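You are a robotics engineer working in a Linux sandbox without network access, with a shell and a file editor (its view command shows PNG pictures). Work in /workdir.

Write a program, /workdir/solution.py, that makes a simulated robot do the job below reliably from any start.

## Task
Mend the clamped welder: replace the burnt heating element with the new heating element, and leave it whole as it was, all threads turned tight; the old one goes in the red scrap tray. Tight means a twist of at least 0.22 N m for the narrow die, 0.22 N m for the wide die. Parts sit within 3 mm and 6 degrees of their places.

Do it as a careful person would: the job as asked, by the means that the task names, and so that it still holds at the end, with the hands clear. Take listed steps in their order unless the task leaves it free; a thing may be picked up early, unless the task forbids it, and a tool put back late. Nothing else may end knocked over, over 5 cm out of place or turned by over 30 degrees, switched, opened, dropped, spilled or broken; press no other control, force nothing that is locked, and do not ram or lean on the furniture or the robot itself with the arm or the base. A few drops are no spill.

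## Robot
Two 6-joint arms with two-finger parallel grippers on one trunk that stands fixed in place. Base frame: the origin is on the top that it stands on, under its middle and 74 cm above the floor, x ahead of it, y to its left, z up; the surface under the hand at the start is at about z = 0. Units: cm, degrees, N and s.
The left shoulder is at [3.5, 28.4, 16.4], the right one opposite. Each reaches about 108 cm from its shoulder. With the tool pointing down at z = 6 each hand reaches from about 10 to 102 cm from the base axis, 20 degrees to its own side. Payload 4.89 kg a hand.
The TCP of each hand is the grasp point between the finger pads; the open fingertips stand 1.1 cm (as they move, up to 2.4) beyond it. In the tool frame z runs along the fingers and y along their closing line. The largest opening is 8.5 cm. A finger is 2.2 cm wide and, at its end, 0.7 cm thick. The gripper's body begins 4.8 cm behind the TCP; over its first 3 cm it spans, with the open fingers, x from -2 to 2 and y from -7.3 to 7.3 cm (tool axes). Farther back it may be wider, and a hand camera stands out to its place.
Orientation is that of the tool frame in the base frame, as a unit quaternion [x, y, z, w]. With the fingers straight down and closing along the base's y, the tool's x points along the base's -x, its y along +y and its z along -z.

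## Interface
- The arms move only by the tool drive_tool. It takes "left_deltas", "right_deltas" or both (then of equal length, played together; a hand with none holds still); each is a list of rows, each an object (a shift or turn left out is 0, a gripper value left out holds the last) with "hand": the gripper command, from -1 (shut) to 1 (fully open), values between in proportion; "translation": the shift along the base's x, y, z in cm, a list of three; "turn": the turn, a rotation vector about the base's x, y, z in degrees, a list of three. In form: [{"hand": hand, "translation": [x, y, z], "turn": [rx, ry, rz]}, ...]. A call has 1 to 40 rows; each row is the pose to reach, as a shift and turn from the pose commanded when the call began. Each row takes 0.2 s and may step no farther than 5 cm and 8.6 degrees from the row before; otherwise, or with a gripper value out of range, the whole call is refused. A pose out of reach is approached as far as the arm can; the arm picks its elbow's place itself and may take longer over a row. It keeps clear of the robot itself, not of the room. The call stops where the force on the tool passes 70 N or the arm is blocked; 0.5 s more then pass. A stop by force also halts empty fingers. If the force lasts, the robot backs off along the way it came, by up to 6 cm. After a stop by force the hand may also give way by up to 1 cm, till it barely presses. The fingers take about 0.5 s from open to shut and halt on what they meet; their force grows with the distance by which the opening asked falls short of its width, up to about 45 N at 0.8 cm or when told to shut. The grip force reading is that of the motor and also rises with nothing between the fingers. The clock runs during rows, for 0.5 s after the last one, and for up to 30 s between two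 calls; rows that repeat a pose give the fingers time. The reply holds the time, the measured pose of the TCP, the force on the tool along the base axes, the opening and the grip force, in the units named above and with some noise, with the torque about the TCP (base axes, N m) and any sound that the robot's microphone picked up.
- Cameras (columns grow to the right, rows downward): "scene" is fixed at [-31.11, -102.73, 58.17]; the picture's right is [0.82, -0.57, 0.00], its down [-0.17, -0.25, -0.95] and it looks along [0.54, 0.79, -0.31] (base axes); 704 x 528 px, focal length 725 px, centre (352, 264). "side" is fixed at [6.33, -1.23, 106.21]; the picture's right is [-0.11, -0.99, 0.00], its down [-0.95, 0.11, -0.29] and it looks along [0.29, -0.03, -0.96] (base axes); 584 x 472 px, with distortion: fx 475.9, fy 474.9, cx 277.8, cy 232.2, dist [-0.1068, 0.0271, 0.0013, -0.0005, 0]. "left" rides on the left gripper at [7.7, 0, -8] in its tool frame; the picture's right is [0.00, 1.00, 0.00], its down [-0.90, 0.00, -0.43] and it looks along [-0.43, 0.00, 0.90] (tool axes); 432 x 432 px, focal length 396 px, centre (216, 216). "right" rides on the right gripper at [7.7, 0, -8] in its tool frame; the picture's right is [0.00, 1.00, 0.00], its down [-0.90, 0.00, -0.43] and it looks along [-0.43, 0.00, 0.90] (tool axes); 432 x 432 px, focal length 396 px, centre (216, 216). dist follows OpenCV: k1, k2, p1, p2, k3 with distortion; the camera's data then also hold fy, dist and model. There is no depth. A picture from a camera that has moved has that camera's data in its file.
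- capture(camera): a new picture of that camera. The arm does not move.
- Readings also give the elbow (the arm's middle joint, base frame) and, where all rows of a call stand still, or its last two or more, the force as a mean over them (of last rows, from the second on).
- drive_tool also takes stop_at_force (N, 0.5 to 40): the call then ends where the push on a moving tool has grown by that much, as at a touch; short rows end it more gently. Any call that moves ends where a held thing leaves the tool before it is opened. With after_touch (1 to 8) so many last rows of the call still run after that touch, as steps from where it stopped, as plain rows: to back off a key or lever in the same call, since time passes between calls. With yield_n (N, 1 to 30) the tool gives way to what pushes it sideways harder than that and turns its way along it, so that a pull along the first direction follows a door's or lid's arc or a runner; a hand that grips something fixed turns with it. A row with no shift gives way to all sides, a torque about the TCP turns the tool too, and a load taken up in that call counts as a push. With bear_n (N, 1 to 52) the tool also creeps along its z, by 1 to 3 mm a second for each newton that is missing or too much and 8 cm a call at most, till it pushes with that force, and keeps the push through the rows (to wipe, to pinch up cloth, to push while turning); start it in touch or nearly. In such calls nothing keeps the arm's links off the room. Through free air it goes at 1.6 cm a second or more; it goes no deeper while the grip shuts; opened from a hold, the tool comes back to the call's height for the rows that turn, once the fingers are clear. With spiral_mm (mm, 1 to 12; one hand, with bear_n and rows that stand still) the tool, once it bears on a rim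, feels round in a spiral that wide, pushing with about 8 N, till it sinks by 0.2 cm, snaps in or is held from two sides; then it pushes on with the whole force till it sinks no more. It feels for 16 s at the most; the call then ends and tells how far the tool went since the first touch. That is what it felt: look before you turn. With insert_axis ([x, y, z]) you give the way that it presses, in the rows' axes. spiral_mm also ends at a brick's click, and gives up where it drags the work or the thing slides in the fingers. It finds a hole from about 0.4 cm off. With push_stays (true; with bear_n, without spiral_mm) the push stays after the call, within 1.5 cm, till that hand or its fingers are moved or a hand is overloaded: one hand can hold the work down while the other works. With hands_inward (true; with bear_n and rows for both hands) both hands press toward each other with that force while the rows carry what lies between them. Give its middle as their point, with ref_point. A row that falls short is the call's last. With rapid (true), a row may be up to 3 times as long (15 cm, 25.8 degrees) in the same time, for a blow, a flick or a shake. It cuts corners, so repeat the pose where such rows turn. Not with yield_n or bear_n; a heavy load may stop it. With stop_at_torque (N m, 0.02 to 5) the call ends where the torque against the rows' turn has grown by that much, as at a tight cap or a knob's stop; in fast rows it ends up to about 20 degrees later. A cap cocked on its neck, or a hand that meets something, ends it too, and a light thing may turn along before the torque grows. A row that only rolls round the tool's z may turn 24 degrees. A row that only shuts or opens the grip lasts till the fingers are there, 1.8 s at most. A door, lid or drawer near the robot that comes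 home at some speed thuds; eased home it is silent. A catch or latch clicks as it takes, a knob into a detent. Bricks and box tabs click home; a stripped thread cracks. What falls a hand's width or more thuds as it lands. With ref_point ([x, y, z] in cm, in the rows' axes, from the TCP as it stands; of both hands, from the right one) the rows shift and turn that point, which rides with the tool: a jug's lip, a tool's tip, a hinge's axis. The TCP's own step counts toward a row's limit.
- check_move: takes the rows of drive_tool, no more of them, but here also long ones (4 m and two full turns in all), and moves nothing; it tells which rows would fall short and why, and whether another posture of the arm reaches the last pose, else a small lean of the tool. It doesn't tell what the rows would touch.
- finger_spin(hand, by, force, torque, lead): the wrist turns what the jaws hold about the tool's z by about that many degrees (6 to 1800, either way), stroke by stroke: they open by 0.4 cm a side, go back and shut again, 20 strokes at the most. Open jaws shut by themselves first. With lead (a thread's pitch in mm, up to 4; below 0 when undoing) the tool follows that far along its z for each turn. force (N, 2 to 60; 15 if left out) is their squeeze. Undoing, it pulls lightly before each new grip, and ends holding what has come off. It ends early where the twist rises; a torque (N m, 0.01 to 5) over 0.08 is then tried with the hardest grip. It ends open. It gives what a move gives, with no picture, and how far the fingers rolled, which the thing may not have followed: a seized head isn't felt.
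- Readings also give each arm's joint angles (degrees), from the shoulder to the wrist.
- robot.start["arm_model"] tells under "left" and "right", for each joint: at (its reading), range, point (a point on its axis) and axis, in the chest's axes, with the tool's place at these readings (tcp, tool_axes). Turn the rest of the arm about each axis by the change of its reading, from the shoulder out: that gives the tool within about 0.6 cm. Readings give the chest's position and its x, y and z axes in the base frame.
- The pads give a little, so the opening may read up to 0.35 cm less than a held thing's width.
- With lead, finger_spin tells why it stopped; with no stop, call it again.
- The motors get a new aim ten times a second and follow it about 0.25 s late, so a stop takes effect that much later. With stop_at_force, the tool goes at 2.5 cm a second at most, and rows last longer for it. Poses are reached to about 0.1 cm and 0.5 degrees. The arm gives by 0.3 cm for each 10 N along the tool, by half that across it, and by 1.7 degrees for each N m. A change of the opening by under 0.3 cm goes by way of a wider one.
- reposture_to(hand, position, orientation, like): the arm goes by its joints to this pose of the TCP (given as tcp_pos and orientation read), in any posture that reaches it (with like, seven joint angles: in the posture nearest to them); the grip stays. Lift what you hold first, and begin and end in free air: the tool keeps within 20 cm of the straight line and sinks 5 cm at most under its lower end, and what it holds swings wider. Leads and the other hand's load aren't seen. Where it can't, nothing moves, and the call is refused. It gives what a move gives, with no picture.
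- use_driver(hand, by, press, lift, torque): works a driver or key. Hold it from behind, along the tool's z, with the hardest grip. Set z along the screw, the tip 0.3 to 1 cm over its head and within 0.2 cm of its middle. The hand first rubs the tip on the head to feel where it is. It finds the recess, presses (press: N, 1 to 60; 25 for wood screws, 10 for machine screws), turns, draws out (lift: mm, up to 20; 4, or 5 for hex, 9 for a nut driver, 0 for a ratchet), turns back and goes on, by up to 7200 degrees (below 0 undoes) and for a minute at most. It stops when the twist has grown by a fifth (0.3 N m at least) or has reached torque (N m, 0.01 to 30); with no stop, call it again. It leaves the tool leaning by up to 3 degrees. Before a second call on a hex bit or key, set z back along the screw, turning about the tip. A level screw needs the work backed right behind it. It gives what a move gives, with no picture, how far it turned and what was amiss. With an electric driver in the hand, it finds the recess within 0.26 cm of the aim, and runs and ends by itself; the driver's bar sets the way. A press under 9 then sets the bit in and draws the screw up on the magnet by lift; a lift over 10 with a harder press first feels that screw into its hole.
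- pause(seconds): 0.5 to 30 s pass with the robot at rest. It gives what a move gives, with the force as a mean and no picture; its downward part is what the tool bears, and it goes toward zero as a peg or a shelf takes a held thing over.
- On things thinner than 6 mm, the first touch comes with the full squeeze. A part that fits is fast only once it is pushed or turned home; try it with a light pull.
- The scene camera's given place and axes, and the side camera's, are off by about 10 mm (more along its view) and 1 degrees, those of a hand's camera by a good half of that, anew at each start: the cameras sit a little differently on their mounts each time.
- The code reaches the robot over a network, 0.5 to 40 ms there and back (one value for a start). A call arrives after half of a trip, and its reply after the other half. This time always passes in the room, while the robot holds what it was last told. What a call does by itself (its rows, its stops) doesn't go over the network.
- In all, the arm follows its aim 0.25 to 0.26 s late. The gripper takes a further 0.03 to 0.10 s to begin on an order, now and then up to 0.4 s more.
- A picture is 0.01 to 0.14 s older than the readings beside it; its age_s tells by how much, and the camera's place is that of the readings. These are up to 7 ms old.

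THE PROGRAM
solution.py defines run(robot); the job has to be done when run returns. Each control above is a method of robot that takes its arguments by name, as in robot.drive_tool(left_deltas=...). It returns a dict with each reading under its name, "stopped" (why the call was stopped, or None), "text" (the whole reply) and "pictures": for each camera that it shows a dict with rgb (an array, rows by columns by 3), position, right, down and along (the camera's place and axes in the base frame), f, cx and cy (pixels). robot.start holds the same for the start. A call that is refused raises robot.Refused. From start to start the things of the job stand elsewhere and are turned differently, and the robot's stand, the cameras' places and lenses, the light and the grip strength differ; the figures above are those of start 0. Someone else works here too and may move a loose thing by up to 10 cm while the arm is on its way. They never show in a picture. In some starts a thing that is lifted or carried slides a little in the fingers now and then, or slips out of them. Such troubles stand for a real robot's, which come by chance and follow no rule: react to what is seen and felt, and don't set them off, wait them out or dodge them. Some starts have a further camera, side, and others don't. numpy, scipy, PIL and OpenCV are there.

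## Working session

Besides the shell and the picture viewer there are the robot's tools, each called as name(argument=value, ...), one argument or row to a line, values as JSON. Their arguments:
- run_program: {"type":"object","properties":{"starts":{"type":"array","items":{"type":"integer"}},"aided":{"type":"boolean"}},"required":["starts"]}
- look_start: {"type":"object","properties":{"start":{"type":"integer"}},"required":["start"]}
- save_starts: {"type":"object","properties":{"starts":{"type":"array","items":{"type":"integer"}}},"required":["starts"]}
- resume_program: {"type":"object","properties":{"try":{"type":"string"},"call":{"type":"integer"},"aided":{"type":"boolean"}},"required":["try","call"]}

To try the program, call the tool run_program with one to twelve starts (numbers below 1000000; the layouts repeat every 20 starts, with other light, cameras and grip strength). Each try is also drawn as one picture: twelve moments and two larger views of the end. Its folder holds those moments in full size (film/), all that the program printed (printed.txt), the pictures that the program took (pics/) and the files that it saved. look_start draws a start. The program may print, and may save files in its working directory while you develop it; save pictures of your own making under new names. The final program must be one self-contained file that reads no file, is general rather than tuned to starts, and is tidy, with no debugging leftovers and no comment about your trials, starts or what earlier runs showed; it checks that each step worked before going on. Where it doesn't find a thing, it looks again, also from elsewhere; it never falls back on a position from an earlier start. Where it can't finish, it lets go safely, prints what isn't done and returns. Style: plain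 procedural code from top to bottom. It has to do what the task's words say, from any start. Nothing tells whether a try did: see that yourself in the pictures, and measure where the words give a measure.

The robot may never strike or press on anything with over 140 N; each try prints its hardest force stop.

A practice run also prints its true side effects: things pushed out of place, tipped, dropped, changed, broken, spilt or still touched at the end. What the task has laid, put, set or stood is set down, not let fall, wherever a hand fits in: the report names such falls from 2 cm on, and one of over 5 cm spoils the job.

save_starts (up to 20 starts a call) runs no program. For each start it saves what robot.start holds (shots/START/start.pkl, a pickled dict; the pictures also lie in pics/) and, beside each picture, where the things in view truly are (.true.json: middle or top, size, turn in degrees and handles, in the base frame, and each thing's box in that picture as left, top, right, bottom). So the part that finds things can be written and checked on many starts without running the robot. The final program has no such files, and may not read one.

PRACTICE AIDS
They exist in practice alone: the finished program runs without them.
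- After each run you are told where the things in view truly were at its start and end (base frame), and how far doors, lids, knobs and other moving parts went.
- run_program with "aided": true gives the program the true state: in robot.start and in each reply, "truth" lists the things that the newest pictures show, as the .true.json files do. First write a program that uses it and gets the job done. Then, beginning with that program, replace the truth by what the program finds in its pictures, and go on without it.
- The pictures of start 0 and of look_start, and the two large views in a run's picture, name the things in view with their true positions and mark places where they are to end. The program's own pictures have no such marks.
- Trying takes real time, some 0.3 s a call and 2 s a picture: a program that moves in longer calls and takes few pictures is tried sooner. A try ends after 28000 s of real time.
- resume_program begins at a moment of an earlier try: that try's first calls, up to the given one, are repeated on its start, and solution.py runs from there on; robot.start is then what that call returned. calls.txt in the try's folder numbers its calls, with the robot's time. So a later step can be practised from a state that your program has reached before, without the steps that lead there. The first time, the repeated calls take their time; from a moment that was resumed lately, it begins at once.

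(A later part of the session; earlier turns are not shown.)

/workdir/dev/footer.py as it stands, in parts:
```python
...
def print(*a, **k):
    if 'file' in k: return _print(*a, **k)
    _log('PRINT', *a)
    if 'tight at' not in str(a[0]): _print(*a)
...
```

run_program(
  starts=[400,401,402,403,404,405,406,407,408,409,410,411],
)

```text
start 400: the program ran to its end; ended at 823 s after 473 calls; force stops 0; side effects: none; picture: runs/052_start400/film.png
truly, at the start (base frame, cm): new heating element middle [47.5, -4.2, 0.9], turned -87.0 degrees; upper half plate middle [38.2, -3.0, 4.8], turned -90.0 degrees; terminal guard middle [38.2, -14.1, 4.4], turned -90.0 degrees; narrow die middle [38.2, 1.0, 6.9], turned -90.0 degrees; wide die middle [38.2, -7.0, 7.2], turned -90.0 degrees; red scrap tray top [28.7, 21.5, 0.4], turned -90.0 degrees; leaflet middle [63.1, -2.0, 13.3], turned -90.0 degrees; red scrap tray middle [28.7, 21.5, 1.1], turned -90.0 degrees
truly, at the end (base frame, cm): new heating element middle [38.2, -5.4, 4.7], turned -90.0 degrees; upper half plate middle [38.2, -3.1, 4.8], turned -90.0 degrees; terminal guard middle [38.2, -14.1, 4.4], turned -90.0 degrees; narrow die middle [38.2, 1.0, 6.9], turned 33.0 degrees; wide die middle [38.2, -7.0, 7.2], turned 32.0 degrees; burnt heating element middle [28.9, 21.4, 1.3], turned -90.0 degrees; red scrap tray top [28.7, 21.5, 0.4], turned -90.0 degrees; leaflet middle [63.1, -2.0, 13.3], turned -90.0 degrees; red scrap tray middle [28.7, 21.5, 1.1], turned -90.0 degrees
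wide die: tight at 0.40 N m
narrow die: tight at 0.43 N m
The welder is mended.

start 401: the program ran to its end; ended at 917 s after 522 calls; force stops 0; side effects: none; picture: runs/052_start401/film.png
truly, at the start (base frame, cm): new heating element middle [46.0, 13.9, 1.2], turned -84.0 degrees; upper half plate middle [38.2, -3.0, 4.8], turned -90.0 degrees; terminal guard middle [38.2, -14.1, 4.4], turned -90.0 degrees; narrow die middle [38.2, 1.0, 6.9], turned -90.0 degrees; wide die middle [38.2, -7.0, 7.2], turned -90.0 degrees; red scrap tray top [31.2, 19.1, 0.4], turned -84.0 degrees; leaflet middle [62.3, -9.3, 13.3], turned -89.0 degrees; red scrap tray middle [31.2, 19.1, 1.1], turned -84.0 degrees
truly, at the end (base frame, cm): new heating element middle [38.2, -5.4, 4.7], turned -90.0 degrees; upper half plate middle [38.3, -3.0, 4.8], turned -90.0 degrees; terminal guard middle [38.2, -14.1, 4.4], turned -90.0 degrees; narrow die middle [38.2, 1.0, 6.9], turned 31.0 degrees; wide die middle [38.2, -7.0, 7.2], turned 33.0 degrees; burnt heating element middle [31.2, 19.1, 1.3], turned -84.0 degrees; red scrap tray top [31.2, 19.1, 0.4], turned -84.0 degrees; leaflet middle [62.3, -9.3, 13.3], turned -89.0 degrees; red scrap tray middle [31.2, 19.1, 1.1], turned -84.0 degrees
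setback: the wide die slipped out of the fingers
wide die: tight at 0.43 N m
narrow die: tight at 0.43 N m
The welder is mended.

start 402: the program ran to its end; ended at 837 s after 478 calls; force stops 0; side effects: none; picture: runs/052_start402/film.png
truly, at the start (base frame, cm): new heating element middle [44.0, 18.2, 1.8], turned -95.0 degrees; upper half plate middle [38.2, -3.0, 4.8], turned -90.0 degrees; terminal guard middle [38.2, -14.1, 4.4], turned -90.0 degrees; narrow die middle [38.2, 1.0, 6.9], turned -90.0 degrees; wide die middle [38.2, -7.0, 7.2], turned -90.0 degrees; red scrap tray top [28.7, 21.5, 0.4], turned -90.0 degrees; leaflet middle [61.6, -3.3, 13.3], turned -90.0 degrees
truly, at the end (base frame, cm): new heating element middle [38.2, -5.3, 4.7], turned -90.0 degrees; upper half plate middle [38.2, -3.1, 4.8], turned -90.0 degrees; terminal guard middle [38.2, -14.1, 4.4], turned -90.0 degrees; narrow die middle [38.2, 1.0, 6.9], turned 32.0 degrees; wide die middle [38.2, -7.0, 7.2], turned 31.0 degrees; burnt heating element middle [28.6, 21.5, 1.3], turned -90.0 degrees; red scrap tray top [28.7, 21.5, 0.4], turned -90.0 degrees; leaflet middle [61.6, -3.3, 13.3], turned -90.0 degrees; red scrap tray middle [28.7, 21.5, 1.1], turned -90.0 degrees
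wide die: tight at 0.48 N m
narrow die: tight at 0.40 N m
The welder is mended.

start 403: the program ran to its end; ended at 854 s after 485 calls; force stops 0; side effects: none; picture: runs/052_start403/film.png
truly, at the start (base frame, cm): new heating element middle [43.1, 31.1, 2.1], turned 84.0 degrees; upper half plate middle [38.2, 2.0, 4.8], turned -90.0 degrees; terminal guard middle [38.2, -9.1, 4.4], turned -90.0 degrees; narrow die middle [38.2, 6.0, 6.9], turned -90.0 degrees; wide die middle [38.2, -2.0, 7.2], turned -90.0 degrees; burnt heating element middle [38.2, -0.3, 4.7], turned -90.0 degrees; red scrap tray top [28.7, 26.5, 0.4], turned -90.0 degrees; leaflet middle [57.2, -3.8, 13.3], turned -92.0 degrees; red scrap tray middle [28.7, 26.5, 1.1], turned -90.0 degrees
truly, at the end (base frame, cm): new heating element middle [38.2, -0.3, 4.7], turned -90.0 degrees; upper half plate middle [38.2, 2.0, 4.8], turned -90.0 degrees; terminal guard middle [38.2, -9.1, 4.4], turned -90.0 degrees; narrow die middle [38.2, 6.0, 6.8], turned 29.0 degrees; wide die middle [38.2, -2.0, 7.2], turned 29.0 degrees; burnt heating element middle [28.6, 26.6, 1.3], turned -90.0 degrees; red scrap tray top [28.7, 26.5, 0.4], turned -90.0 degrees; leaflet middle [57.2, -3.8, 13.3], turned -92.0 degrees; red scrap tray middle [28.7, 26.5, 1.1], turned -90.0 degrees
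wide die: tight at 0.40 N m
narrow die: tight at 0.48 N m
The welder is mended.

start 404: the program ran to its end; ended at 859 s after 490 calls; force stops 0; side effects: none; picture: runs/052_start404/film.png
truly, at the start (base frame, cm): new heating element middle [42.6, 16.8, 1.9], turned 68.0 degrees; upper half plate middle [38.2, -3.0, 4.8], turned -90.0 degrees; terminal guard middle [38.2, -14.1, 4.4], turned -90.0 degrees; narrow die middle [38.2, 1.0, 6.9], turned -90.0 degrees; wide die middle [38.2, -7.0, 7.2], turned -90.0 degrees; red scrap tray top [28.7, 21.5, 0.4], turned -90.0 degrees; leaflet middle [61.3, -0.7, 13.3], turned -91.0 degrees
truly, at the end (base frame, cm): new heating element middle [38.2, -5.4, 4.7], turned -90.0 degrees; upper half plate middle [38.2, -3.1, 4.8], turned -90.0 degrees; terminal guard middle [38.2, -14.1, 4.4], turned -90.0 degrees; narrow die middle [38.2, 1.0, 6.9], turned 32.0 degrees; wide die middle [38.2, -7.0, 7.2], turned 31.0 degrees; burnt heating element middle [28.6, 21.5, 1.3], turned -90.0 degrees; red scrap tray top [28.7, 21.5, 0.4], turned -90.0 degrees; leaflet middle [61.3, -0.7, 13.3], turned -91.0 degrees; red scrap tray middle [28.7, 21.5, 1.1], turned -90.0 degrees
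wide die: tight at 0.52 N m
narrow die: tight at 0.40 N m
The welder is mended.

start 405: the program ran to its end; ended at 850 s after 485 calls; force stops 0; side effects: none; picture: runs/052_start405/film.png
truly, at the start (base frame, cm): new heating element middle [45.5, 32.1, 1.8], turned -72.0 degrees; upper half plate middle [38.2, 7.0, 4.8], turned -90.0 degrees; terminal guard middle [38.2, -4.1, 4.4], turned -90.0 degrees; narrow die middle [38.2, 11.0, 6.9], turned -90.0 degrees; wide die middle [38.2, 3.0, 7.2], turned -90.0 degrees; burnt heating element middle [38.2, 4.7, 4.7], turned -90.0 degrees; red scrap tray top [28.7, 31.5, 0.4], turned -90.0 degrees; leaflet middle [58.2, -3.1, 13.3], turned -88.0 degrees; red scrap tray middle [28.7, 31.5, 1.1], turned -90.0 degrees
truly, at the end (base frame, cm): new heating element middle [38.2, 4.7, 4.7], turned -90.0 degrees; upper half plate middle [38.3, 7.0, 4.8], turned -90.0 degrees; terminal guard middle [38.2, -4.1, 4.4], turned -90.0 degrees; narrow die middle [38.2, 11.0, 6.9], turned 38.0 degrees; wide die middle [38.2, 3.0, 7.2], turned 37.0 degrees; burnt heating element middle [28.5, 31.5, 1.3], turned -90.0 degrees; red scrap tray top [28.7, 31.5, 0.4], turned -90.0 degrees; leaflet middle [58.2, -3.1, 13.3], turned -88.0 degrees; red scrap tray middle [28.7, 31.5, 1.1], turned -90.0 degrees
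wide die: tight at 0.49 N m
narrow die: tight at 0.42 N m
The welder is mended.

start 406: the program ran to its end; ended at 846 s after 484 calls; force stops 0; side effects: none; picture: runs/052_start406/film.png
truly, at the start (base frame, cm): new heating element middle [41.9, 20.5, 1.7], turned 109.0 degrees; upper half plate middle [33.2, 7.0, 4.8], turned -90.0 degrees; terminal guard middle [33.2, -4.1, 4.4], turned -90.0 degrees; narrow die middle [33.2, 11.0, 6.9], turned -90.0 degrees; wide die middle [33.2, 3.0, 7.2], turned -90.0 degrees; burnt heating element middle [33.2, 4.7, 4.7], turned -90.0 degrees; red scrap tray top [23.7, 31.5, 0.4], turned -90.0 degrees; leaflet middle [58.1, 8.0, 13.3], turned -90.0 degrees; red scrap tray middle [23.7, 31.5, 1.1], turned -90.0 degrees
truly, at the end (base frame, cm): new heating element middle [33.2, 4.7, 4.7], turned -90.0 degrees; upper half plate middle [33.2, 7.0, 4.8], turned -90.0 degrees; terminal guard middle [33.2, -4.1, 4.4], turned -90.0 degrees; narrow die middle [33.2, 11.0, 6.8], turned 30.0 degrees; wide die middle [33.2, 3.0, 7.2], turned 31.0 degrees; burnt heating element middle [23.6, 31.7, 1.3], turned -90.0 degrees; red scrap tray top [23.7, 31.5, 0.4], turned -90.0 degrees; leaflet middle [58.1, 8.0, 13.3], turned -90.0 degrees; red scrap tray middle [23.7, 31.5, 1.1], turned -90.0 degrees
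wide die: tight at 0.58 N m
narrow die: tight at 0.44 N m
The welder is mended.

start 407: the program ran to its end; ended at 877 s after 496 calls; force stops 0; side effects: none; picture: runs/052_start407/film.png
truly, at the start (base frame, cm): new heating element middle [39.3, 25.8, 1.8], turned -179.0 degrees; upper half plate middle [28.2, -3.0, 4.8], turned -90.0 degrees; terminal guard middle [28.2, -14.1, 4.4], turned -90.0 degrees; narrow die middle [28.2, 1.0, 6.9], turned -90.0 degrees; wide die middle [28.2, -7.0, 7.2], turned -90.0 degrees; red scrap tray top [18.7, 21.5, 0.4], turned -90.0 degrees; leaflet middle [46.9, -4.8, 13.3], turned -91.0 degrees
truly, at the end (base frame, cm): new heating element middle [28.2, -5.4, 4.7], turned -90.0 degrees; upper half plate middle [28.2, -3.1, 4.8], turned -90.0 degrees; terminal guard middle [28.2, -14.1, 4.4], turned -90.0 degrees; narrow die middle [28.2, 1.0, 6.9], turned 27.0 degrees; wide die middle [28.2, -7.0, 7.2], turned 31.0 degrees; burnt heating element middle [18.7, 20.1, 1.3], turned -90.0 degrees; red scrap tray top [18.7, 21.5, 0.4], turned -90.0 degrees; leaflet middle [46.9, -4.8, 13.3], turned -91.0 degrees; red scrap tray middle [18.7, 21.5, 1.1], turned -90.0 degrees; heater unit middle [8.2, -77.4, 2.4], turned -90.0 degrees
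wide die: tight at 0.59 N m
narrow die: tight at 0.42 N m
The welder is mended.

start 408: the program ran to its end; ended at 891 s after 507 calls; force stops 0; side effects: none; picture: runs/052_start408/film.png
truly, at the start (base frame, cm): new heating element middle [35.7, 26.7, 2.5], turned -90.0 degrees; upper half plate middle [33.2, 2.0, 4.8], turned -90.0 degrees; terminal guard middle [33.2, -9.1, 4.4], turned -90.0 degrees; narrow die middle [33.2, 6.0, 6.9], turned -90.0 degrees; wide die middle [33.2, -2.0, 7.2], turned -90.0 degrees; red scrap tray top [23.7, 26.5, 0.4], turned -90.0 degrees; leaflet middle [50.8, -7.2, 13.3], turned -87.0 degrees
truly, at the end (base frame, cm): new heating element middle [33.2, -0.3, 4.7], turned -90.0 degrees; upper half plate middle [33.3, 1.9, 4.8], turned -90.0 degrees; terminal guard middle [33.2, -9.1, 4.4], turned -90.0 degrees; narrow die middle [33.2, 6.0, 6.8], turned 33.0 degrees; wide die middle [33.2, -2.0, 7.2], turned 30.0 degrees; burnt heating element middle [23.7, 26.5, 1.3], turned -90.0 degrees; red scrap tray top [23.7, 26.5, 0.4], turned -90.0 degrees; leaflet middle [50.8, -7.2, 13.3], turned -87.0 degrees; red scrap tray middle [23.7, 26.5, 1.1], turned -90.0 degrees
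setback: something is in the way of the fingers at the upper half plate
wide die: tight at 0.57 N m
narrow die: tight at 0.44 N m
The welder is mended.

start 409: the program ran to its end; ended at 830 s after 472 calls; force stops 0; side effects: none; picture: runs/052_start409/film.png
truly, at the start (base frame, cm): new heating element middle [40.7, 22.7, 1.8], turned -115.0 degrees; upper half plate middle [33.2, -3.0, 4.8], turned -90.0 degrees; terminal guard middle [33.2, -14.1, 4.4], turned -90.0 degrees; narrow die middle [33.2, 1.0, 6.9], turned -90.0 degrees; wide die middle [33.2, -7.0, 7.2], turned -90.0 degrees; red scrap tray top [23.7, 21.5, 0.4], turned -90.0 degrees; leaflet middle [58.1, -2.0, 13.3], turned -90.0 degrees
truly, at the end (base frame, cm): new heating element middle [33.2, -5.4, 4.7], turned -90.0 degrees; upper half plate middle [33.2, -3.1, 4.8], turned -90.0 degrees; terminal guard middle [33.2, -14.1, 4.4], turned -90.0 degrees; narrow die middle [33.2, 1.0, 6.9], turned 29.0 degrees; wide die middle [33.2, -7.0, 7.2], turned 28.0 degrees; burnt heating element middle [23.5, 21.4, 1.3], turned -90.0 degrees; red scrap tray top [23.7, 21.5, 0.4], turned -90.0 degrees; leaflet middle [58.1, -2.0, 13.3], turned -90.0 degrees; red scrap tray middle [23.7, 21.5, 1.1], turned -90.0 degrees; heater unit middle [13.2, -77.4, 2.4], turned -90.0 degrees
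wide die: tight at 0.40 N m
narrow die: tight at 0.45 N m
The welder is mended.

start 410: the program ran to its end; ended at 902 s after 507 calls; force stops 0; side effects: none; picture: runs/052_start410/film.png
truly, at the start (base frame, cm): new heating element middle [43.9, 27.1, 2.0], turned -64.0 degrees; upper half plate middle [38.2, 2.0, 4.8], turned -90.0 degrees; terminal guard middle [38.2, -9.1, 4.4], turned -90.0 degrees; narrow die middle [38.2, 6.0, 6.9], turned -90.0 degrees; wide die middle [38.2, -2.0, 7.2], turned -90.0 degrees; red scrap tray top [28.7, 26.5, 0.4], turned -90.0 degrees; leaflet middle [62.4, 3.7, 13.3], turned -90.0 degrees; red scrap tray middle [28.7, 26.5, 1.1], turned -90.0 degrees
truly, at the end (base frame, cm): new heating element middle [38.2, -0.4, 4.7], turned -90.0 degrees; upper half plate middle [38.3, 2.0, 4.8], turned -90.0 degrees; terminal guard middle [38.2, -9.1, 4.4], turned -90.0 degrees; narrow die middle [38.2, 6.0, 6.9], turned 40.0 degrees; wide die middle [38.2, -2.0, 7.2], turned 34.0 degrees; burnt heating element middle [28.7, 26.5, 1.3], turned -90.0 degrees; red scrap tray top [28.7, 26.5, 0.4], turned -90.0 degrees; leaflet middle [62.4, 3.7, 13.3], turned -90.0 degrees; red scrap tray middle [28.7, 26.5, 1.1], turned -90.0 degrees
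setback: the wide die slipped out of the fingers
wide die: tight at 0.43 N m
narrow die: tight at 0.40 N m
The welder is mended.

start 411: the program ran to its end; ended at 963 s after 549 calls; force stops 0; side effects: none; picture: runs/052_start411/film.png
truly, at the start (base frame, cm): new heating element middle [45.0, 28.5, 1.7], turned -143.0 degrees; upper half plate middle [38.2, -3.0, 4.8], turned -90.0 degrees; terminal guard middle [38.2, -14.1, 4.4], turned -90.0 degrees; narrow die middle [38.2, 1.0, 6.9], turned -90.0 degrees; wide die middle [38.2, -7.0, 7.2], turned -90.0 degrees; red scrap tray top [28.7, 21.5, 0.4], turned -90.0 degrees; leaflet middle [60.1, -9.1, 13.3], turned -82.0 degrees; red scrap tray middle [28.7, 21.5, 1.1], turned -90.0 degrees
truly, at the end (base frame, cm): new heating element middle [38.2, -5.3, 4.7], turned -90.0 degrees; upper half plate middle [38.3, -3.0, 4.8], turned -90.0 degrees; terminal guard middle [38.2, -14.1, 4.4], turned -90.0 degrees; narrow die middle [38.2, 1.0, 6.9], turned 33.0 degrees; wide die middle [38.2, -7.0, 7.2], turned 24.0 degrees; burnt heating element middle [28.7, 21.6, 1.3], turned -90.0 degrees; red scrap tray top [28.7, 21.5, 0.4], turned -90.0 degrees; leaflet middle [60.1, -9.1, 13.3], turned -82.0 degrees; red scrap tray middle [28.7, 21.5, 1.1], turned -90.0 degrees
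setback: the wide die has shifted in the fingers
wide die: tight at 0.42 N m
narrow die: tight at 0.40 N m
The welder is mended.
```

```bash
cd /workdir; cmp solution.py dev/solution_052.py && echo "solution.py is the final build"; ls -d runs/05[2-9]* | tr '\n' ' '
```

```text
solution.py is the final build
runs/052_start400 runs/052_start401 runs/052_start402 runs/052_start403 runs/052_start404 runs/052_start405 runs/052_start406 runs/052_start407 runs/052_start408 runs/052_start409 runs/052_start410 runs/052_start411 
```

run_program(
  starts=[412,413,414,415,416,417,418,419,2467,4688,6814,8929],
)

```text
start 412: the program ran to its end; ended at 847 s after 477 calls; force stops 0; side effects: none; picture: runs/053_start412/film.png
truly, at the start (base frame, cm): new heating element middle [43.6, 21.9, 2.5], turned 72.0 degrees; upper half plate middle [38.2, -3.0, 4.8], turned -90.0 degrees; terminal guard middle [38.2, -14.1, 4.4], turned -90.0 degrees; narrow die middle [38.2, 1.0, 6.9], turned -90.0 degrees; wide die middle [38.2, -7.0, 7.2], turned -90.0 degrees; red scrap tray top [28.7, 21.5, 0.4], turned -90.0 degrees; leaflet middle [61.9, 5.2, 13.3], turned -93.0 degrees; red scrap tray middle [28.7, 21.5, 1.1], turned -90.0 degrees
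truly, at the end (base frame, cm): new heating element middle [38.2, -5.4, 4.7], turned -90.0 degrees; upper half plate middle [38.2, -3.1, 4.8], turned -90.0 degrees; terminal guard middle [38.2, -14.1, 4.4], turned -90.0 degrees; narrow die middle [38.2, 1.0, 6.8], turned 31.0 degrees; wide die middle [38.2, -7.0, 7.2], turned 31.0 degrees; burnt heating element middle [28.7, 21.4, 1.3], turned -90.0 degrees; red scrap tray top [28.7, 21.5, 0.4], turned -90.0 degrees; leaflet middle [61.9, 5.2, 13.3], turned -93.0 degrees; red scrap tray middle [28.7, 21.5, 1.1], turned -90.0 degrees
wide die: tight at 0.43 N m
narrow die: tight at 0.43 N m
The welder is mended.

start 413: the program ran to its end; ended at 1019 s after 563 calls; force stops 0; side effects: none; picture: runs/053_start413/film.png
truly, at the start (base frame, cm): new heating element middle [46.8, 21.7, 0.9], turned -97.0 degrees; upper half plate middle [38.2, 7.0, 4.8], turned -90.0 degrees; terminal guard middle [38.2, -4.1, 4.4], turned -90.0 degrees; narrow die middle [38.2, 11.0, 6.9], turned -90.0 degrees; wide die middle [38.2, 3.0, 7.2], turned -90.0 degrees; red scrap tray top [28.7, 31.5, 0.4], turned -90.0 degrees; leaflet middle [62.3, 5.8, 13.3], turned -91.0 degrees
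truly, at the end (base frame, cm): new heating element middle [38.3, 4.7, 4.7], turned -90.0 degrees; upper half plate middle [38.3, 7.0, 4.8], turned -90.0 degrees; terminal guard middle [38.2, -4.1, 4.4], turned -90.0 degrees; narrow die middle [38.2, 11.0, 6.8], turned 27.0 degrees; wide die middle [38.2, 3.0, 7.2], turned 36.0 degrees; burnt heating element middle [28.8, 31.5, 1.3], turned -90.0 degrees; red scrap tray top [28.7, 31.5, 0.4], turned -90.0 degrees; leaflet middle [62.3, 5.8, 13.3], turned -91.0 degrees; red scrap tray middle [28.7, 31.5, 1.1], turned -90.0 degrees
setback: something is in the way of the fingers at the upper half plate
wide die: tight at 0.46 N m
narrow die: tight at 0.49 N m
The welder is mended.

start 414: the program ran to its end; ended at 948 s after 531 calls; force stops 0; side effects: none; picture: runs/053_start414/film.png
truly, at the start (base frame, cm): new heating element middle [42.1, 13.8, 2.0], turned -103.0 degrees; upper half plate middle [38.2, -3.0, 4.8], turned -90.0 degrees; terminal guard middle [38.2, -14.1, 4.4], turned -90.0 degrees; narrow die middle [38.2, 1.0, 6.9], turned -90.0 degrees; wide die middle [38.2, -7.0, 7.2], turned -90.0 degrees; red scrap tray top [28.7, 21.5, 0.4], turned -90.0 degrees; leaflet middle [59.9, 2.9, 13.3], turned -95.0 degrees; red scrap tray middle [28.7, 21.5, 1.1], turned -90.0 degrees
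truly, at the end (base frame, cm): new heating element middle [38.2, -5.3, 4.7], turned -90.0 degrees; upper half plate middle [38.3, -3.0, 4.8], turned -90.0 degrees; terminal guard middle [38.2, -14.1, 4.4], turned -90.0 degrees; narrow die middle [38.2, 1.0, 6.9], turned 29.0 degrees; wide die middle [38.2, -7.0, 7.2], turned 28.0 degrees; burnt heating element middle [28.7, 21.6, 1.3], turned -90.0 degrees; leaflet middle [59.9, 2.9, 13.3], turned -95.0 degrees; red scrap tray middle [28.7, 21.5, 1.1], turned -90.0 degrees
setback: the new heating element doesn't sit right
wide die: tight at 0.53 N m
narrow die: tight at 0.41 N m
The welder is mended.

start 415: the program ran to its end; ended at 949 s after 534 calls; force stops 0; side effects: none; picture: runs/053_start415/film.png
truly, at the start (base frame, cm): new heating element middle [45.5, 12.0, 1.3], turned -99.0 degrees; upper half plate middle [38.2, -3.0, 4.8], turned -90.0 degrees; terminal guard middle [38.2, -14.1, 4.4], turned -90.0 degrees; narrow die middle [38.2, 1.0, 6.9], turned -90.0 degrees; wide die middle [38.2, -7.0, 7.2], turned -90.0 degrees; red scrap tray top [28.7, 21.5, 0.4], turned -90.0 degrees; leaflet middle [62.5, -9.1, 13.3], turned -89.0 degrees; red scrap tray middle [28.7, 21.5, 1.1], turned -90.0 degrees
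truly, at the end (base frame, cm): new heating element middle [38.2, -5.3, 4.7], turned -90.0 degrees; upper half plate middle [38.2, -3.1, 4.8], turned -90.0 degrees; terminal guard middle [38.2, -14.1, 4.4], turned -90.0 degrees; narrow die middle [38.2, 1.0, 6.8], turned 28.0 degrees; wide die middle [38.2, -7.0, 7.2], turned 29.0 degrees; burnt heating element middle [28.6, 21.5, 1.3], turned -90.0 degrees; red scrap tray top [28.7, 21.5, 0.4], turned -90.0 degrees; leaflet middle [62.5, -9.1, 13.3], turned -89.0 degrees; red scrap tray middle [28.7, 21.5, 1.1], turned -90.0 degrees
setback: the fingers didn't close on the new heating element
wide die: tight at 0.59 N m
narrow die: tight at 0.49 N m
The welder is mended.

start 416: the program ran to its end; ended at 854 s after 488 calls; force stops 0; side effects: none; picture: runs/053_start416/film.png
truly, at the start (base frame, cm): new heating element middle [47.5, 30.8, 0.9], turned 87.0 degrees; upper half plate middle [38.2, 2.0, 4.8], turned -90.0 degrees; terminal guard middle [38.2, -9.1, 4.4], turned -90.0 degrees; narrow die middle [38.2, 6.0, 6.9], turned -90.0 degrees; wide die middle [38.2, -2.0, 7.2], turned -90.0 degrees; red scrap tray top [28.7, 26.5, 0.4], turned -90.0 degrees; leaflet middle [63.1, 3.0, 13.3], turned -90.0 degrees; red scrap tray middle [28.7, 26.5, 1.1], turned -90.0 degrees
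truly, at the end (base frame, cm): new heating element middle [38.2, -0.3, 4.7], turned -90.0 degrees; upper half plate middle [38.2, 1.9, 4.8], turned -90.0 degrees; terminal guard middle [38.2, -9.1, 4.4], turned -90.0 degrees; narrow die middle [38.2, 6.0, 6.8], turned 33.0 degrees; wide die middle [38.2, -2.0, 7.2], turned 35.0 degrees; burnt heating element middle [28.7, 26.6, 1.3], turned -90.0 degrees; red scrap tray top [28.7, 26.5, 0.4], turned -90.0 degrees; leaflet middle [63.1, 3.0, 13.3], turned -90.0 degrees; red scrap tray middle [28.7, 26.5, 1.1], turned -90.0 degrees
wide die: tight at 0.41 N m
narrow die: tight at 0.63 N m
The welder is mended.

start 417: the program ran to its end; ended at 906 s after 508 calls; force stops 0; side effects: none; picture: runs/053_start417/film.png
truly, at the start (base frame, cm): new heating element middle [43.9, 27.1, 2.4], turned 70.0 degrees; upper half plate middle [38.2, 2.0, 4.8], turned -90.0 degrees; terminal guard middle [38.2, -9.1, 4.4], turned -90.0 degrees; narrow die middle [38.2, 6.0, 6.9], turned -90.0 degrees; wide die middle [38.2, -2.0, 7.2], turned -90.0 degrees; red scrap tray top [28.7, 26.5, 0.4], turned -90.0 degrees; leaflet middle [62.3, 4.3, 13.3], turned -90.0 degrees; red scrap tray middle [28.7, 26.5, 1.1], turned -90.0 degrees
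truly, at the end (base frame, cm): new heating element middle [38.2, -0.4, 4.7], turned -90.0 degrees; upper half plate middle [38.2, 1.9, 4.8], turned -90.0 degrees; terminal guard middle [38.2, -9.1, 4.4], turned -90.0 degrees; narrow die middle [38.2, 6.0, 6.8], turned 14.0 degrees; wide die middle [38.2, -2.0, 7.2], turned 26.0 degrees; burnt heating element middle [28.6, 26.4, 1.3], turned -90.0 degrees; red scrap tray top [28.7, 26.5, 0.4], turned -90.0 degrees; leaflet middle [62.3, 4.3, 13.3], turned -90.0 degrees; red scrap tray middle [28.7, 26.5, 1.1], turned -90.0 degrees
setback: the fingers didn't close on the porcelain bridge
wide die: tight at 0.65 N m
narrow die: tight at 0.42 N m
The welder is mended.

start 418: the program ran to its end; ended at 857 s after 488 calls; force stops 0; side effects: none; picture: runs/053_start418/film.png
truly, at the start (base frame, cm): new heating element middle [40.7, 21.7, 2.5], turned -90.0 degrees; upper half plate middle [38.2, -3.0, 4.8], turned -90.0 degrees; terminal guard middle [38.2, -14.1, 4.4], turned -90.0 degrees; narrow die middle [38.2, 1.0, 6.9], turned -90.0 degrees; wide die middle [38.2, -7.0, 7.2], turned -90.0 degrees; red scrap tray top [28.7, 21.5, 0.4], turned -90.0 degrees; leaflet middle [57.0, 1.6, 13.3], turned -88.0 degrees; red scrap tray middle [28.7, 21.5, 1.1], turned -90.0 degrees
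truly, at the end (base frame, cm): new heating element middle [38.2, -5.4, 4.7], turned -90.0 degrees; upper half plate middle [38.3, -3.0, 4.8], turned -90.0 degrees; terminal guard middle [38.2, -14.1, 4.4], turned -90.0 degrees; narrow die middle [38.2, 1.0, 6.9], turned 35.0 degrees; wide die middle [38.2, -7.0, 7.2], turned 29.0 degrees; burnt heating element middle [28.8, 21.6, 1.3], turned -90.0 degrees; red scrap tray top [28.7, 21.5, 0.4], turned -90.0 degrees; leaflet middle [57.0, 1.6, 13.3], turned -88.0 degrees; red scrap tray middle [28.7, 21.5, 1.1], turned -90.0 degrees
wide die: tight at 0.62 N m
narrow die: tight at 0.43 N m
The welder is mended.

start 419: the program ran to its end; ended at 860 s after 488 calls; force stops 0; side effects: none; picture: runs/053_start419/film.png
truly, at the start (base frame, cm): new heating element middle [44.6, 31.1, 1.7], turned -115.0 degrees; upper half plate middle [38.2, -3.0, 4.8], turned -90.0 degrees; terminal guard middle [38.2, -14.1, 4.4], turned -90.0 degrees; narrow die middle [38.2, 1.0, 6.9], turned -90.0 degrees; wide die middle [38.2, -7.0, 7.2], turned -90.0 degrees; red scrap tray top [28.7, 21.5, 0.4], turned -90.0 degrees; leaflet middle [58.1, -4.6, 13.3], turned -90.0 degrees
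truly, at the end (base frame, cm): upper half plate middle [38.3, -3.1, 4.8], turned -90.0 degrees; terminal guard middle [38.2, -14.1, 4.4], turned -90.0 degrees; narrow die middle [38.2, 1.0, 6.9], turned 32.0 degrees; wide die middle [38.2, -7.0, 7.2], turned 30.0 degrees; burnt heating element middle [28.7, 21.5, 1.3], turned -90.0 degrees; red scrap tray top [28.7, 21.5, 0.4], turned -90.0 degrees; leaflet middle [58.1, -4.6, 13.3], turned -90.0 degrees; red scrap tray middle [28.7, 21.5, 1.1], turned -90.0 degrees
wide die: tight at 0.52 N m
narrow die: tight at 0.43 N m
The welder is mended.

start 2467: the program ran to its end; ended at 908 s after 496 calls; force stops 0; side effects: none; picture: runs/053_start2467/film.png
truly, at the start (base frame, cm): new heating element middle [39.3, 25.8, 1.8], turned -179.0 degrees; upper half plate middle [28.2, -3.0, 4.8], turned -90.0 degrees; terminal guard middle [28.2, -14.1, 4.4], turned -90.0 degrees; narrow die middle [28.2, 1.0, 6.9], turned -90.0 degrees; wide die middle [28.2, -7.0, 7.2], turned -90.0 degrees; red scrap tray top [18.7, 21.5, 0.4], turned -90.0 degrees; leaflet middle [46.9, -4.8, 13.3], turned -91.0 degrees; red scrap tray middle [18.7, 21.5, 1.1], turned -90.0 degrees
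truly, at the end (base frame, cm): new heating element middle [28.2, -5.4, 4.7], turned -90.0 degrees; upper half plate middle [28.2, -3.1, 4.8], turned -90.0 degrees; terminal guard middle [28.2, -14.1, 4.4], turned -90.0 degrees; narrow die middle [28.2, 1.0, 6.8], turned -14.0 degrees; wide die middle [28.2, -7.0, 7.2], turned 33.0 degrees; burnt heating element middle [18.6, 21.7, 1.3], turned -90.0 degrees; red scrap tray top [18.7, 21.5, 0.4], turned -90.0 degrees; leaflet middle [46.9, -4.8, 13.3], turned -91.0 degrees; red scrap tray middle [18.7, 21.5, 1.1], turned -90.0 degrees; heater unit middle [8.2, -77.4, 2.4], turned -90.0 degrees
wide die: tight at 0.41 N m
narrow die: tight at 0.44 N m
The welder is mended.

start 4688: the program ran to its end; ended at 843 s after 480 calls; force stops 0; side effects: none; picture: runs/053_start4688/film.png
truly, at the start (base frame, cm): new heating element middle [35.7, 26.7, 2.5], turned -90.0 degrees; upper half plate middle [33.2, 2.0, 4.8], turned -90.0 degrees; terminal guard middle [33.2, -9.1, 4.4], turned -90.0 degrees; narrow die middle [33.2, 6.0, 6.9], turned -90.0 degrees; wide die middle [33.2, -2.0, 7.2], turned -90.0 degrees; red scrap tray top [23.7, 26.5, 0.4], turned -90.0 degrees; leaflet middle [50.8, -7.2, 13.3], turned -87.0 degrees
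truly, at the end (base frame, cm): new heating element middle [33.2, -0.4, 4.7], turned -90.0 degrees; upper half plate middle [33.3, 2.0, 4.8], turned -90.0 degrees; terminal guard middle [33.2, -9.1, 4.4], turned -90.0 degrees; narrow die middle [33.2, 6.0, 6.8], turned 33.0 degrees; wide die middle [33.2, -2.0, 7.2], turned 27.0 degrees; burnt heating element middle [23.8, 26.6, 1.3], turned -90.0 degrees; red scrap tray top [23.7, 26.5, 0.4], turned -90.0 degrees; leaflet middle [50.8, -7.2, 13.3], turned -87.0 degrees; red scrap tray middle [23.7, 26.5, 1.1], turned -90.0 degrees
wide die: tight at 0.63 N m
narrow die: tight at 0.41 N m
The welder is mended.

start 6814: the program ran to its end; ended at 1051 s after 590 calls; force stops 0; side effects: none; picture: runs/053_start6814/film.png
truly, at the start (base frame, cm): new heating element middle [42.1, 13.8, 2.0], turned -103.0 degrees; upper half plate middle [38.2, -3.0, 4.8], turned -90.0 degrees; terminal guard middle [38.2, -14.1, 4.4], turned -90.0 degrees; narrow die middle [38.2, 1.0, 6.9], turned -90.0 degrees; wide die middle [38.2, -7.0, 7.2], turned -90.0 degrees; red scrap tray top [28.7, 21.5, 0.4], turned -90.0 degrees; leaflet middle [59.9, 2.9, 13.3], turned -95.0 degrees
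truly, at the end (base frame, cm): new heating element middle [38.2, -5.3, 4.7], turned -90.0 degrees; upper half plate middle [38.3, -3.0, 4.8], turned -90.0 degrees; terminal guard middle [38.2, -14.1, 4.4], turned -90.0 degrees; narrow die middle [38.2, 1.0, 6.9], turned 36.0 degrees; wide die middle [38.2, -7.0, 7.2], turned 28.0 degrees; burnt heating element middle [28.6, 21.6, 1.3], turned -90.0 degrees; leaflet middle [59.9, 2.9, 13.3], turned -95.0 degrees; red scrap tray middle [28.7, 21.5, 1.1], turned -90.0 degrees
setback: the new heating element has shifted in the fingers
wide die: tight at 0.63 N m
setback: the fingers didn't close on the narrow die
narrow die: tight at 0.41 N m
The welder is mended.

start 8929: the program ran to its end; ended at 923 s after 514 calls; force stops 0; side effects: none; picture: runs/053_start8929/film.png
truly, at the start (base frame, cm): new heating element middle [40.7, 22.8, 1.8], turned -115.0 degrees; upper half plate middle [33.2, -3.0, 4.8], turned -90.0 degrees; terminal guard middle [33.2, -14.1, 4.4], turned -90.0 degrees; narrow die middle [33.2, 1.0, 6.9], turned -90.0 degrees; wide die middle [33.2, -7.0, 7.2], turned -90.0 degrees; red scrap tray top [23.7, 21.5, 0.4], turned -90.0 degrees; leaflet middle [58.1, -2.0, 13.3], turned -90.0 degrees; red scrap tray middle [23.7, 21.5, 1.1], turned -90.0 degrees
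truly, at the end (base frame, cm): new heating element middle [33.2, -5.3, 4.7], turned -90.0 degrees; upper half plate middle [33.3, -3.1, 4.8], turned -90.0 degrees; terminal guard middle [33.2, -14.1, 4.4], turned -90.0 degrees; narrow die middle [33.2, 1.0, 6.9], turned 26.0 degrees; wide die middle [33.2, -7.0, 7.2], turned 30.0 degrees; burnt heating element middle [23.7, 21.6, 1.3], turned -90.0 degrees; leaflet middle [58.1, -2.0, 13.3], turned -90.0 degrees; red scrap tray middle [23.7, 21.5, 1.1], turned -90.0 degrees; heater unit middle [13.2, -77.4, 2.4], turned -90.0 degrees
wide die: tight at 0.42 N m
setback: the narrow die slipped out of the fingers
narrow die: tight at 0.40 N m
The welder is mended.
```

```bash
cd /workdir; cmp solution.py dev/solution_052.py && echo same-final; tail -14 runs/053_start2467/calls.txt | cut -c1-260; echo; tail -9 runs/053_start412/calls.txt | cut -c1-260; echo; grep -il "crack" runs/05[23]_*/calls.txt runs/05[23]_*/printed.txt; ls runs/053_start419/pics/*.png | tail -16 | tr '\n' ' '; echo; ls runs/053_start2467/pics/*.png | tail -4 | tr '\n' ' '; echo; grep -h "setback" runs/05[23]_*/printed.txt | sort | uniq -c; grep -l "setback" runs/05[23]_*/printed.txt | wc -l
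```

```text
same-final
483 883.2 s drive_tool
484 886.7 s drive_tool
485 888.1 s drive_tool
486 891.5 s drive_tool
487 892.4 s drive_tool
488 893.8 s drive_tool
489 900.5 s drive_tool
490 901.4 s drive_tool
491 902.4 s drive_tool
492 903.3 s drive_tool
493 904.2 s drive_tool
494 905.4 s drive_tool
495 906.5 s drive_tool
496 908.1 s drive_tool

469 833.6 s drive_tool
470 839.3 s drive_tool
471 840.3 s drive_tool
472 841.2 s drive_tool
473 842.1 s drive_tool
474 843.1 s drive_tool
475 844.2 s drive_tool
476 845.1 s drive_tool
477 846.7 s drive_tool

runs/053_start419/pics/308_left.png runs/053_start419/pics/321_left.png runs/053_start419/pics/333_left.png runs/053_start419/pics/336_left.png runs/053_start419/pics/346_left.png runs/053_start419/pics/359_left.png runs/053_start419/pics/363_left.png runs/053_start419/pics/372_left.png runs/053_start419/pics/382_left.png runs/053_start419/pics/385_left.png runs/053_start419/pics/394_left.png runs/053_start419/pics/408_left.png runs/053_start419/pics/411_left.png runs/053_start419/pics/421_left.png runs/053_start419/pics/473_left.png runs/053_start419/pics/483_left.png 
runs/053_start2467/pics/422_left.png runs/053_start2467/pics/435_left.png runs/053_start2467/pics/488_left.png runs/053_start2467/pics/499_left.png 
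      2 setback: something is in the way of the fingers at the upper half plate
      1 setback: the fingers didn't close on the narrow die
      1 setback: the fingers didn't close on the new heating element
      1 setback: the fingers didn't close on the porcelain bridge
      1 setback: the narrow die slipped out of the fingers
      1 setback: the new heating element doesn't sit right
      1 setback: the new heating element has shifted in the fingers
      1 setback: the wide die has shifted in the fingers
      2 setback: the wide die slipped out of the fingers
10
```

View /workdir/runs/053_start419/film.png

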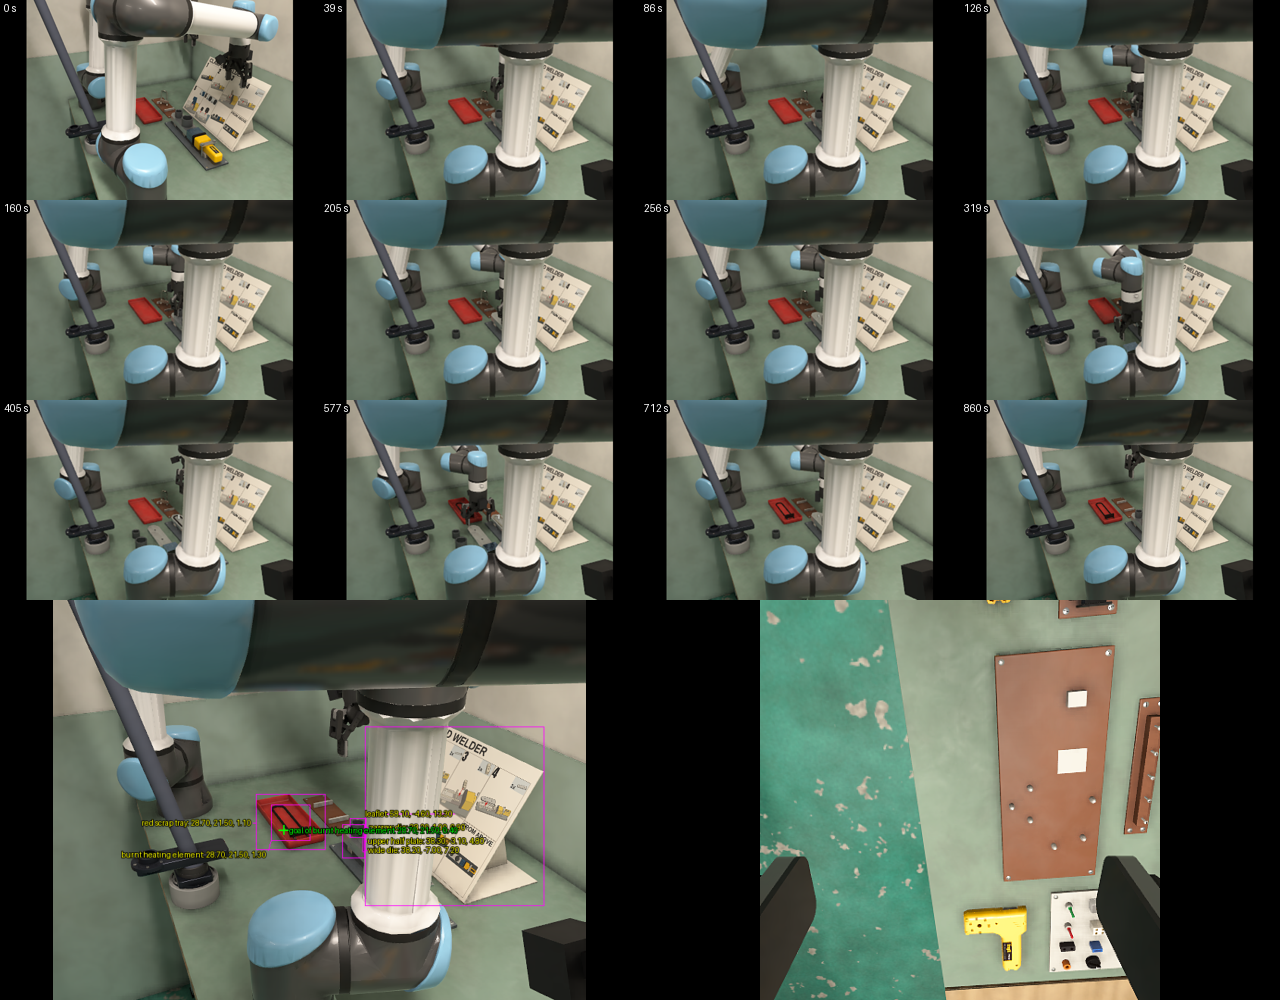

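```bash
cd /workdir; cat > dev/t80.py <<'E'
import glob, json, cv2, numpy as np
tiles=[]
for d in sorted(glob.glob('/workdir/runs/05[23]_*')):
    # the picture taken after the bridge was let go in its seat: the last one near the bridge's seat before the plate goes on
    ps=sorted(glob.glob(d+'/pics/*_left.png'), key=lambda p:int(p.split('/')[-1].split('_')[0]))
    tiles.append((d.split('start')[-1], ps))
n,ps=[t for t in tiles if t[0]=='419'][0]
ims=[cv2.putText(cv2.resize(cv2.imread(p),(288,288)),p.split('/')[-1][:3],(4,18),0,0.6,(0,255,255),2) for p in ps[-16:]]
cv2.imwrite('/tmp/m419.png',np.vstack([np.hstack(ims[i:i+4]) for i in range(0,16,4)]))
E
python3 dev/t80.py
cat > solution.py <<'E'
def run(robot):
    s = robot.start
    print(s['left_wrist_torque'], s['left_joint angles'][-1], s['left_tcp_pos'], s['left_finger_gap'])
    out = []
    for i in range(24):
        r = robot.drive_tool(left_deltas=[{'turn': [0, 0, 1.5]}] * 2)
        out.append((r['left_joint angles'][-1], r['left_wrist_torque'][2]))
    print(out)
E
```

```text
(no output)
```

View /tmp/m419.png

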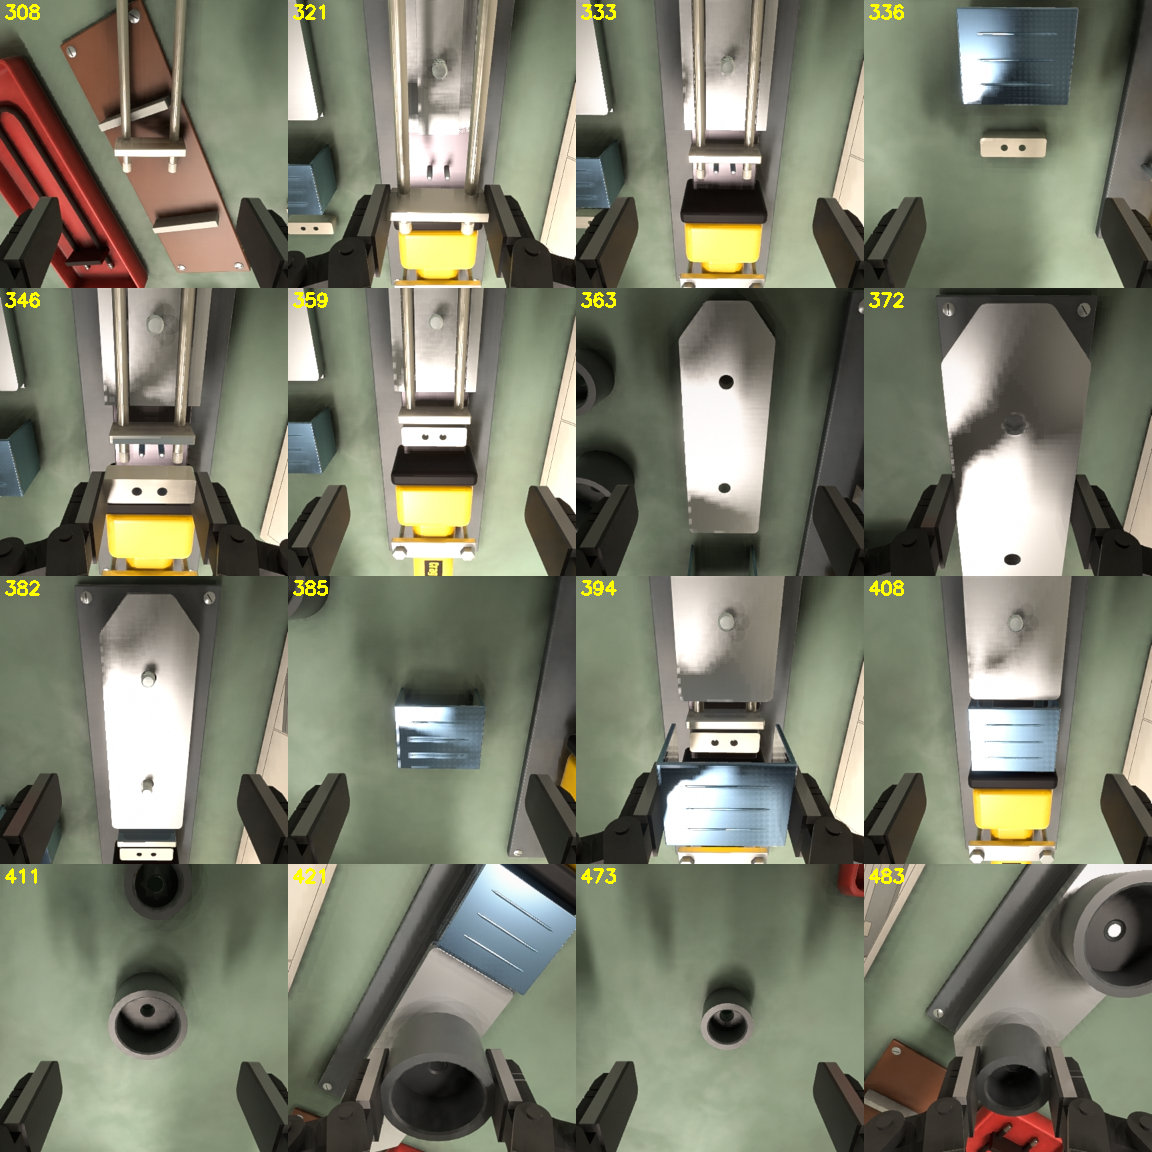

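resume_program(
  try="runs/053_start2467",
  call=492,
)

```text
start 2467: the program ran to its end; ended at 926 s after 24 calls; force stops 0; side effects: rp small is still touched; picture: runs/054_start2467/film.png
truly, at the start (base frame, cm): new heating element middle [39.3, 25.8, 1.8], turned -179.0 degrees; upper half plate middle [28.2, -3.0, 4.8], turned -90.0 degrees; terminal guard middle [28.2, -14.1, 4.4], turned -90.0 degrees; narrow die middle [28.2, 1.0, 6.9], turned -90.0 degrees; wide die middle [28.2, -7.0, 7.2], turned -90.0 degrees; red scrap tray top [18.7, 21.5, 0.4], turned -90.0 degrees; leaflet middle [46.9, -4.8, 13.3], turned -91.0 degrees; red scrap tray middle [18.7, 21.5, 1.1], turned -90.0 degrees
truly, at the end (base frame, cm): new heating element middle [28.2, -5.4, 4.7], turned -90.0 degrees; upper half plate middle [28.2, -3.1, 4.8], turned -90.0 degrees; terminal guard middle [28.2, -14.1, 4.4], turned -90.0 degrees; narrow die middle [28.2, 1.0, 6.9], turned 20.0 degrees; wide die middle [28.2, -7.0, 7.2], turned 33.0 degrees; red scrap tray top [18.7, 21.5, 0.4], turned -90.0 degrees; leaflet middle [46.9, -4.8, 13.3], turned -91.0 degrees; red scrap tray middle [18.7, 21.5, 1.1], turned -90.0 degrees; heater unit middle [8.2, -77.4, 2.4], turned -90.0 degrees
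[-0.14, -0.16, 0.43] -74.9 [28.15, 0.92, 8.7] 3.39
[(-74.9, -0.33), (-73.5, -0.37), (-71.8, -0.28), (-70.5, -0.18), (-69.0, -0.21), (-67.4, -0.27), (-65.7, -0.21), (-64.2, -0.12), (-62.8, -0.06), (-61.1, -0.12), (-59.6, -0.05), (-58.0, 0.04), (-56.4, -0.03), (-54.9, 0.0), (-53.5, -0.02), (-51.9, -0.01), (-50.4, -0.01), (-49.1, -0.02), (-47.6, 0.0), (-46.0, 0.0), (-44.3, -0.05), (-43.0, -0.02), (-41.7, -0.07), (-40.0, -0.03)]
```

resume_program(
  try="runs/053_start412",
  call=473,
)

```text
start 412: the program ran to its end; ended at 865 s after 24 calls; force stops 0; side effects: rp small is still touched; picture: runs/055_start412/film.png
truly, at the start (base frame, cm): new heating element middle [43.6, 21.9, 2.5], turned 72.0 degrees; upper half plate middle [38.2, -3.0, 4.8], turned -90.0 degrees; terminal guard middle [38.2, -14.1, 4.4], turned -90.0 degrees; narrow die middle [38.2, 1.0, 6.9], turned -90.0 degrees; wide die middle [38.2, -7.0, 7.2], turned -90.0 degrees; red scrap tray top [28.7, 21.5, 0.4], turned -90.0 degrees; leaflet middle [61.9, 5.2, 13.3], turned -93.0 degrees; red scrap tray middle [28.7, 21.5, 1.1], turned -90.0 degrees
truly, at the end (base frame, cm): new heating element middle [38.2, -5.4, 4.7], turned -90.0 degrees; upper half plate middle [38.2, -3.1, 4.8], turned -90.0 degrees; terminal guard middle [38.2, -14.1, 4.4], turned -90.0 degrees; narrow die middle [38.2, 1.0, 6.9], turned 65.0 degrees; wide die middle [38.2, -7.0, 7.2], turned 31.0 degrees; burnt heating element middle [28.7, 21.4, 1.3], turned -90.0 degrees; red scrap tray top [28.7, 21.5, 0.4], turned -90.0 degrees; leaflet middle [61.9, 5.2, 13.3], turned -93.0 degrees; red scrap tray middle [28.7, 21.5, 1.1], turned -90.0 degrees
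[-0.13, 0.38, 0.4] -38.9 [38.19, 0.93, 8.7] 3.4
[(-38.7, -0.31), (-37.4, -0.33), (-35.8, -0.2), (-34.4, -0.15), (-32.9, -0.31), (-31.3, -0.27), (-29.5, -0.2), (-27.9, -0.13), (-26.4, 0.01), (-24.8, 0.11), (-23.0, -0.02), (-21.7, -0.04), (-20.4, 0.03), (-18.5, 0.05), (-17.0, 0.01), (-15.7, -0.01), (-14.0, 0.02), (-12.7, -0.03), (-11.2, -0.04), (-9.5, -0.04), (-8.2, -0.01), (-6.4, -0.04), (-5.2, -0.01), (-3.7, -0.08)]
```

```bash
cd /workdir; cp dev/solution_052.py solution.py; cmp solution.py runs/053_start2467/solution.py && echo "final file restored"
```

```text
final file restored
```

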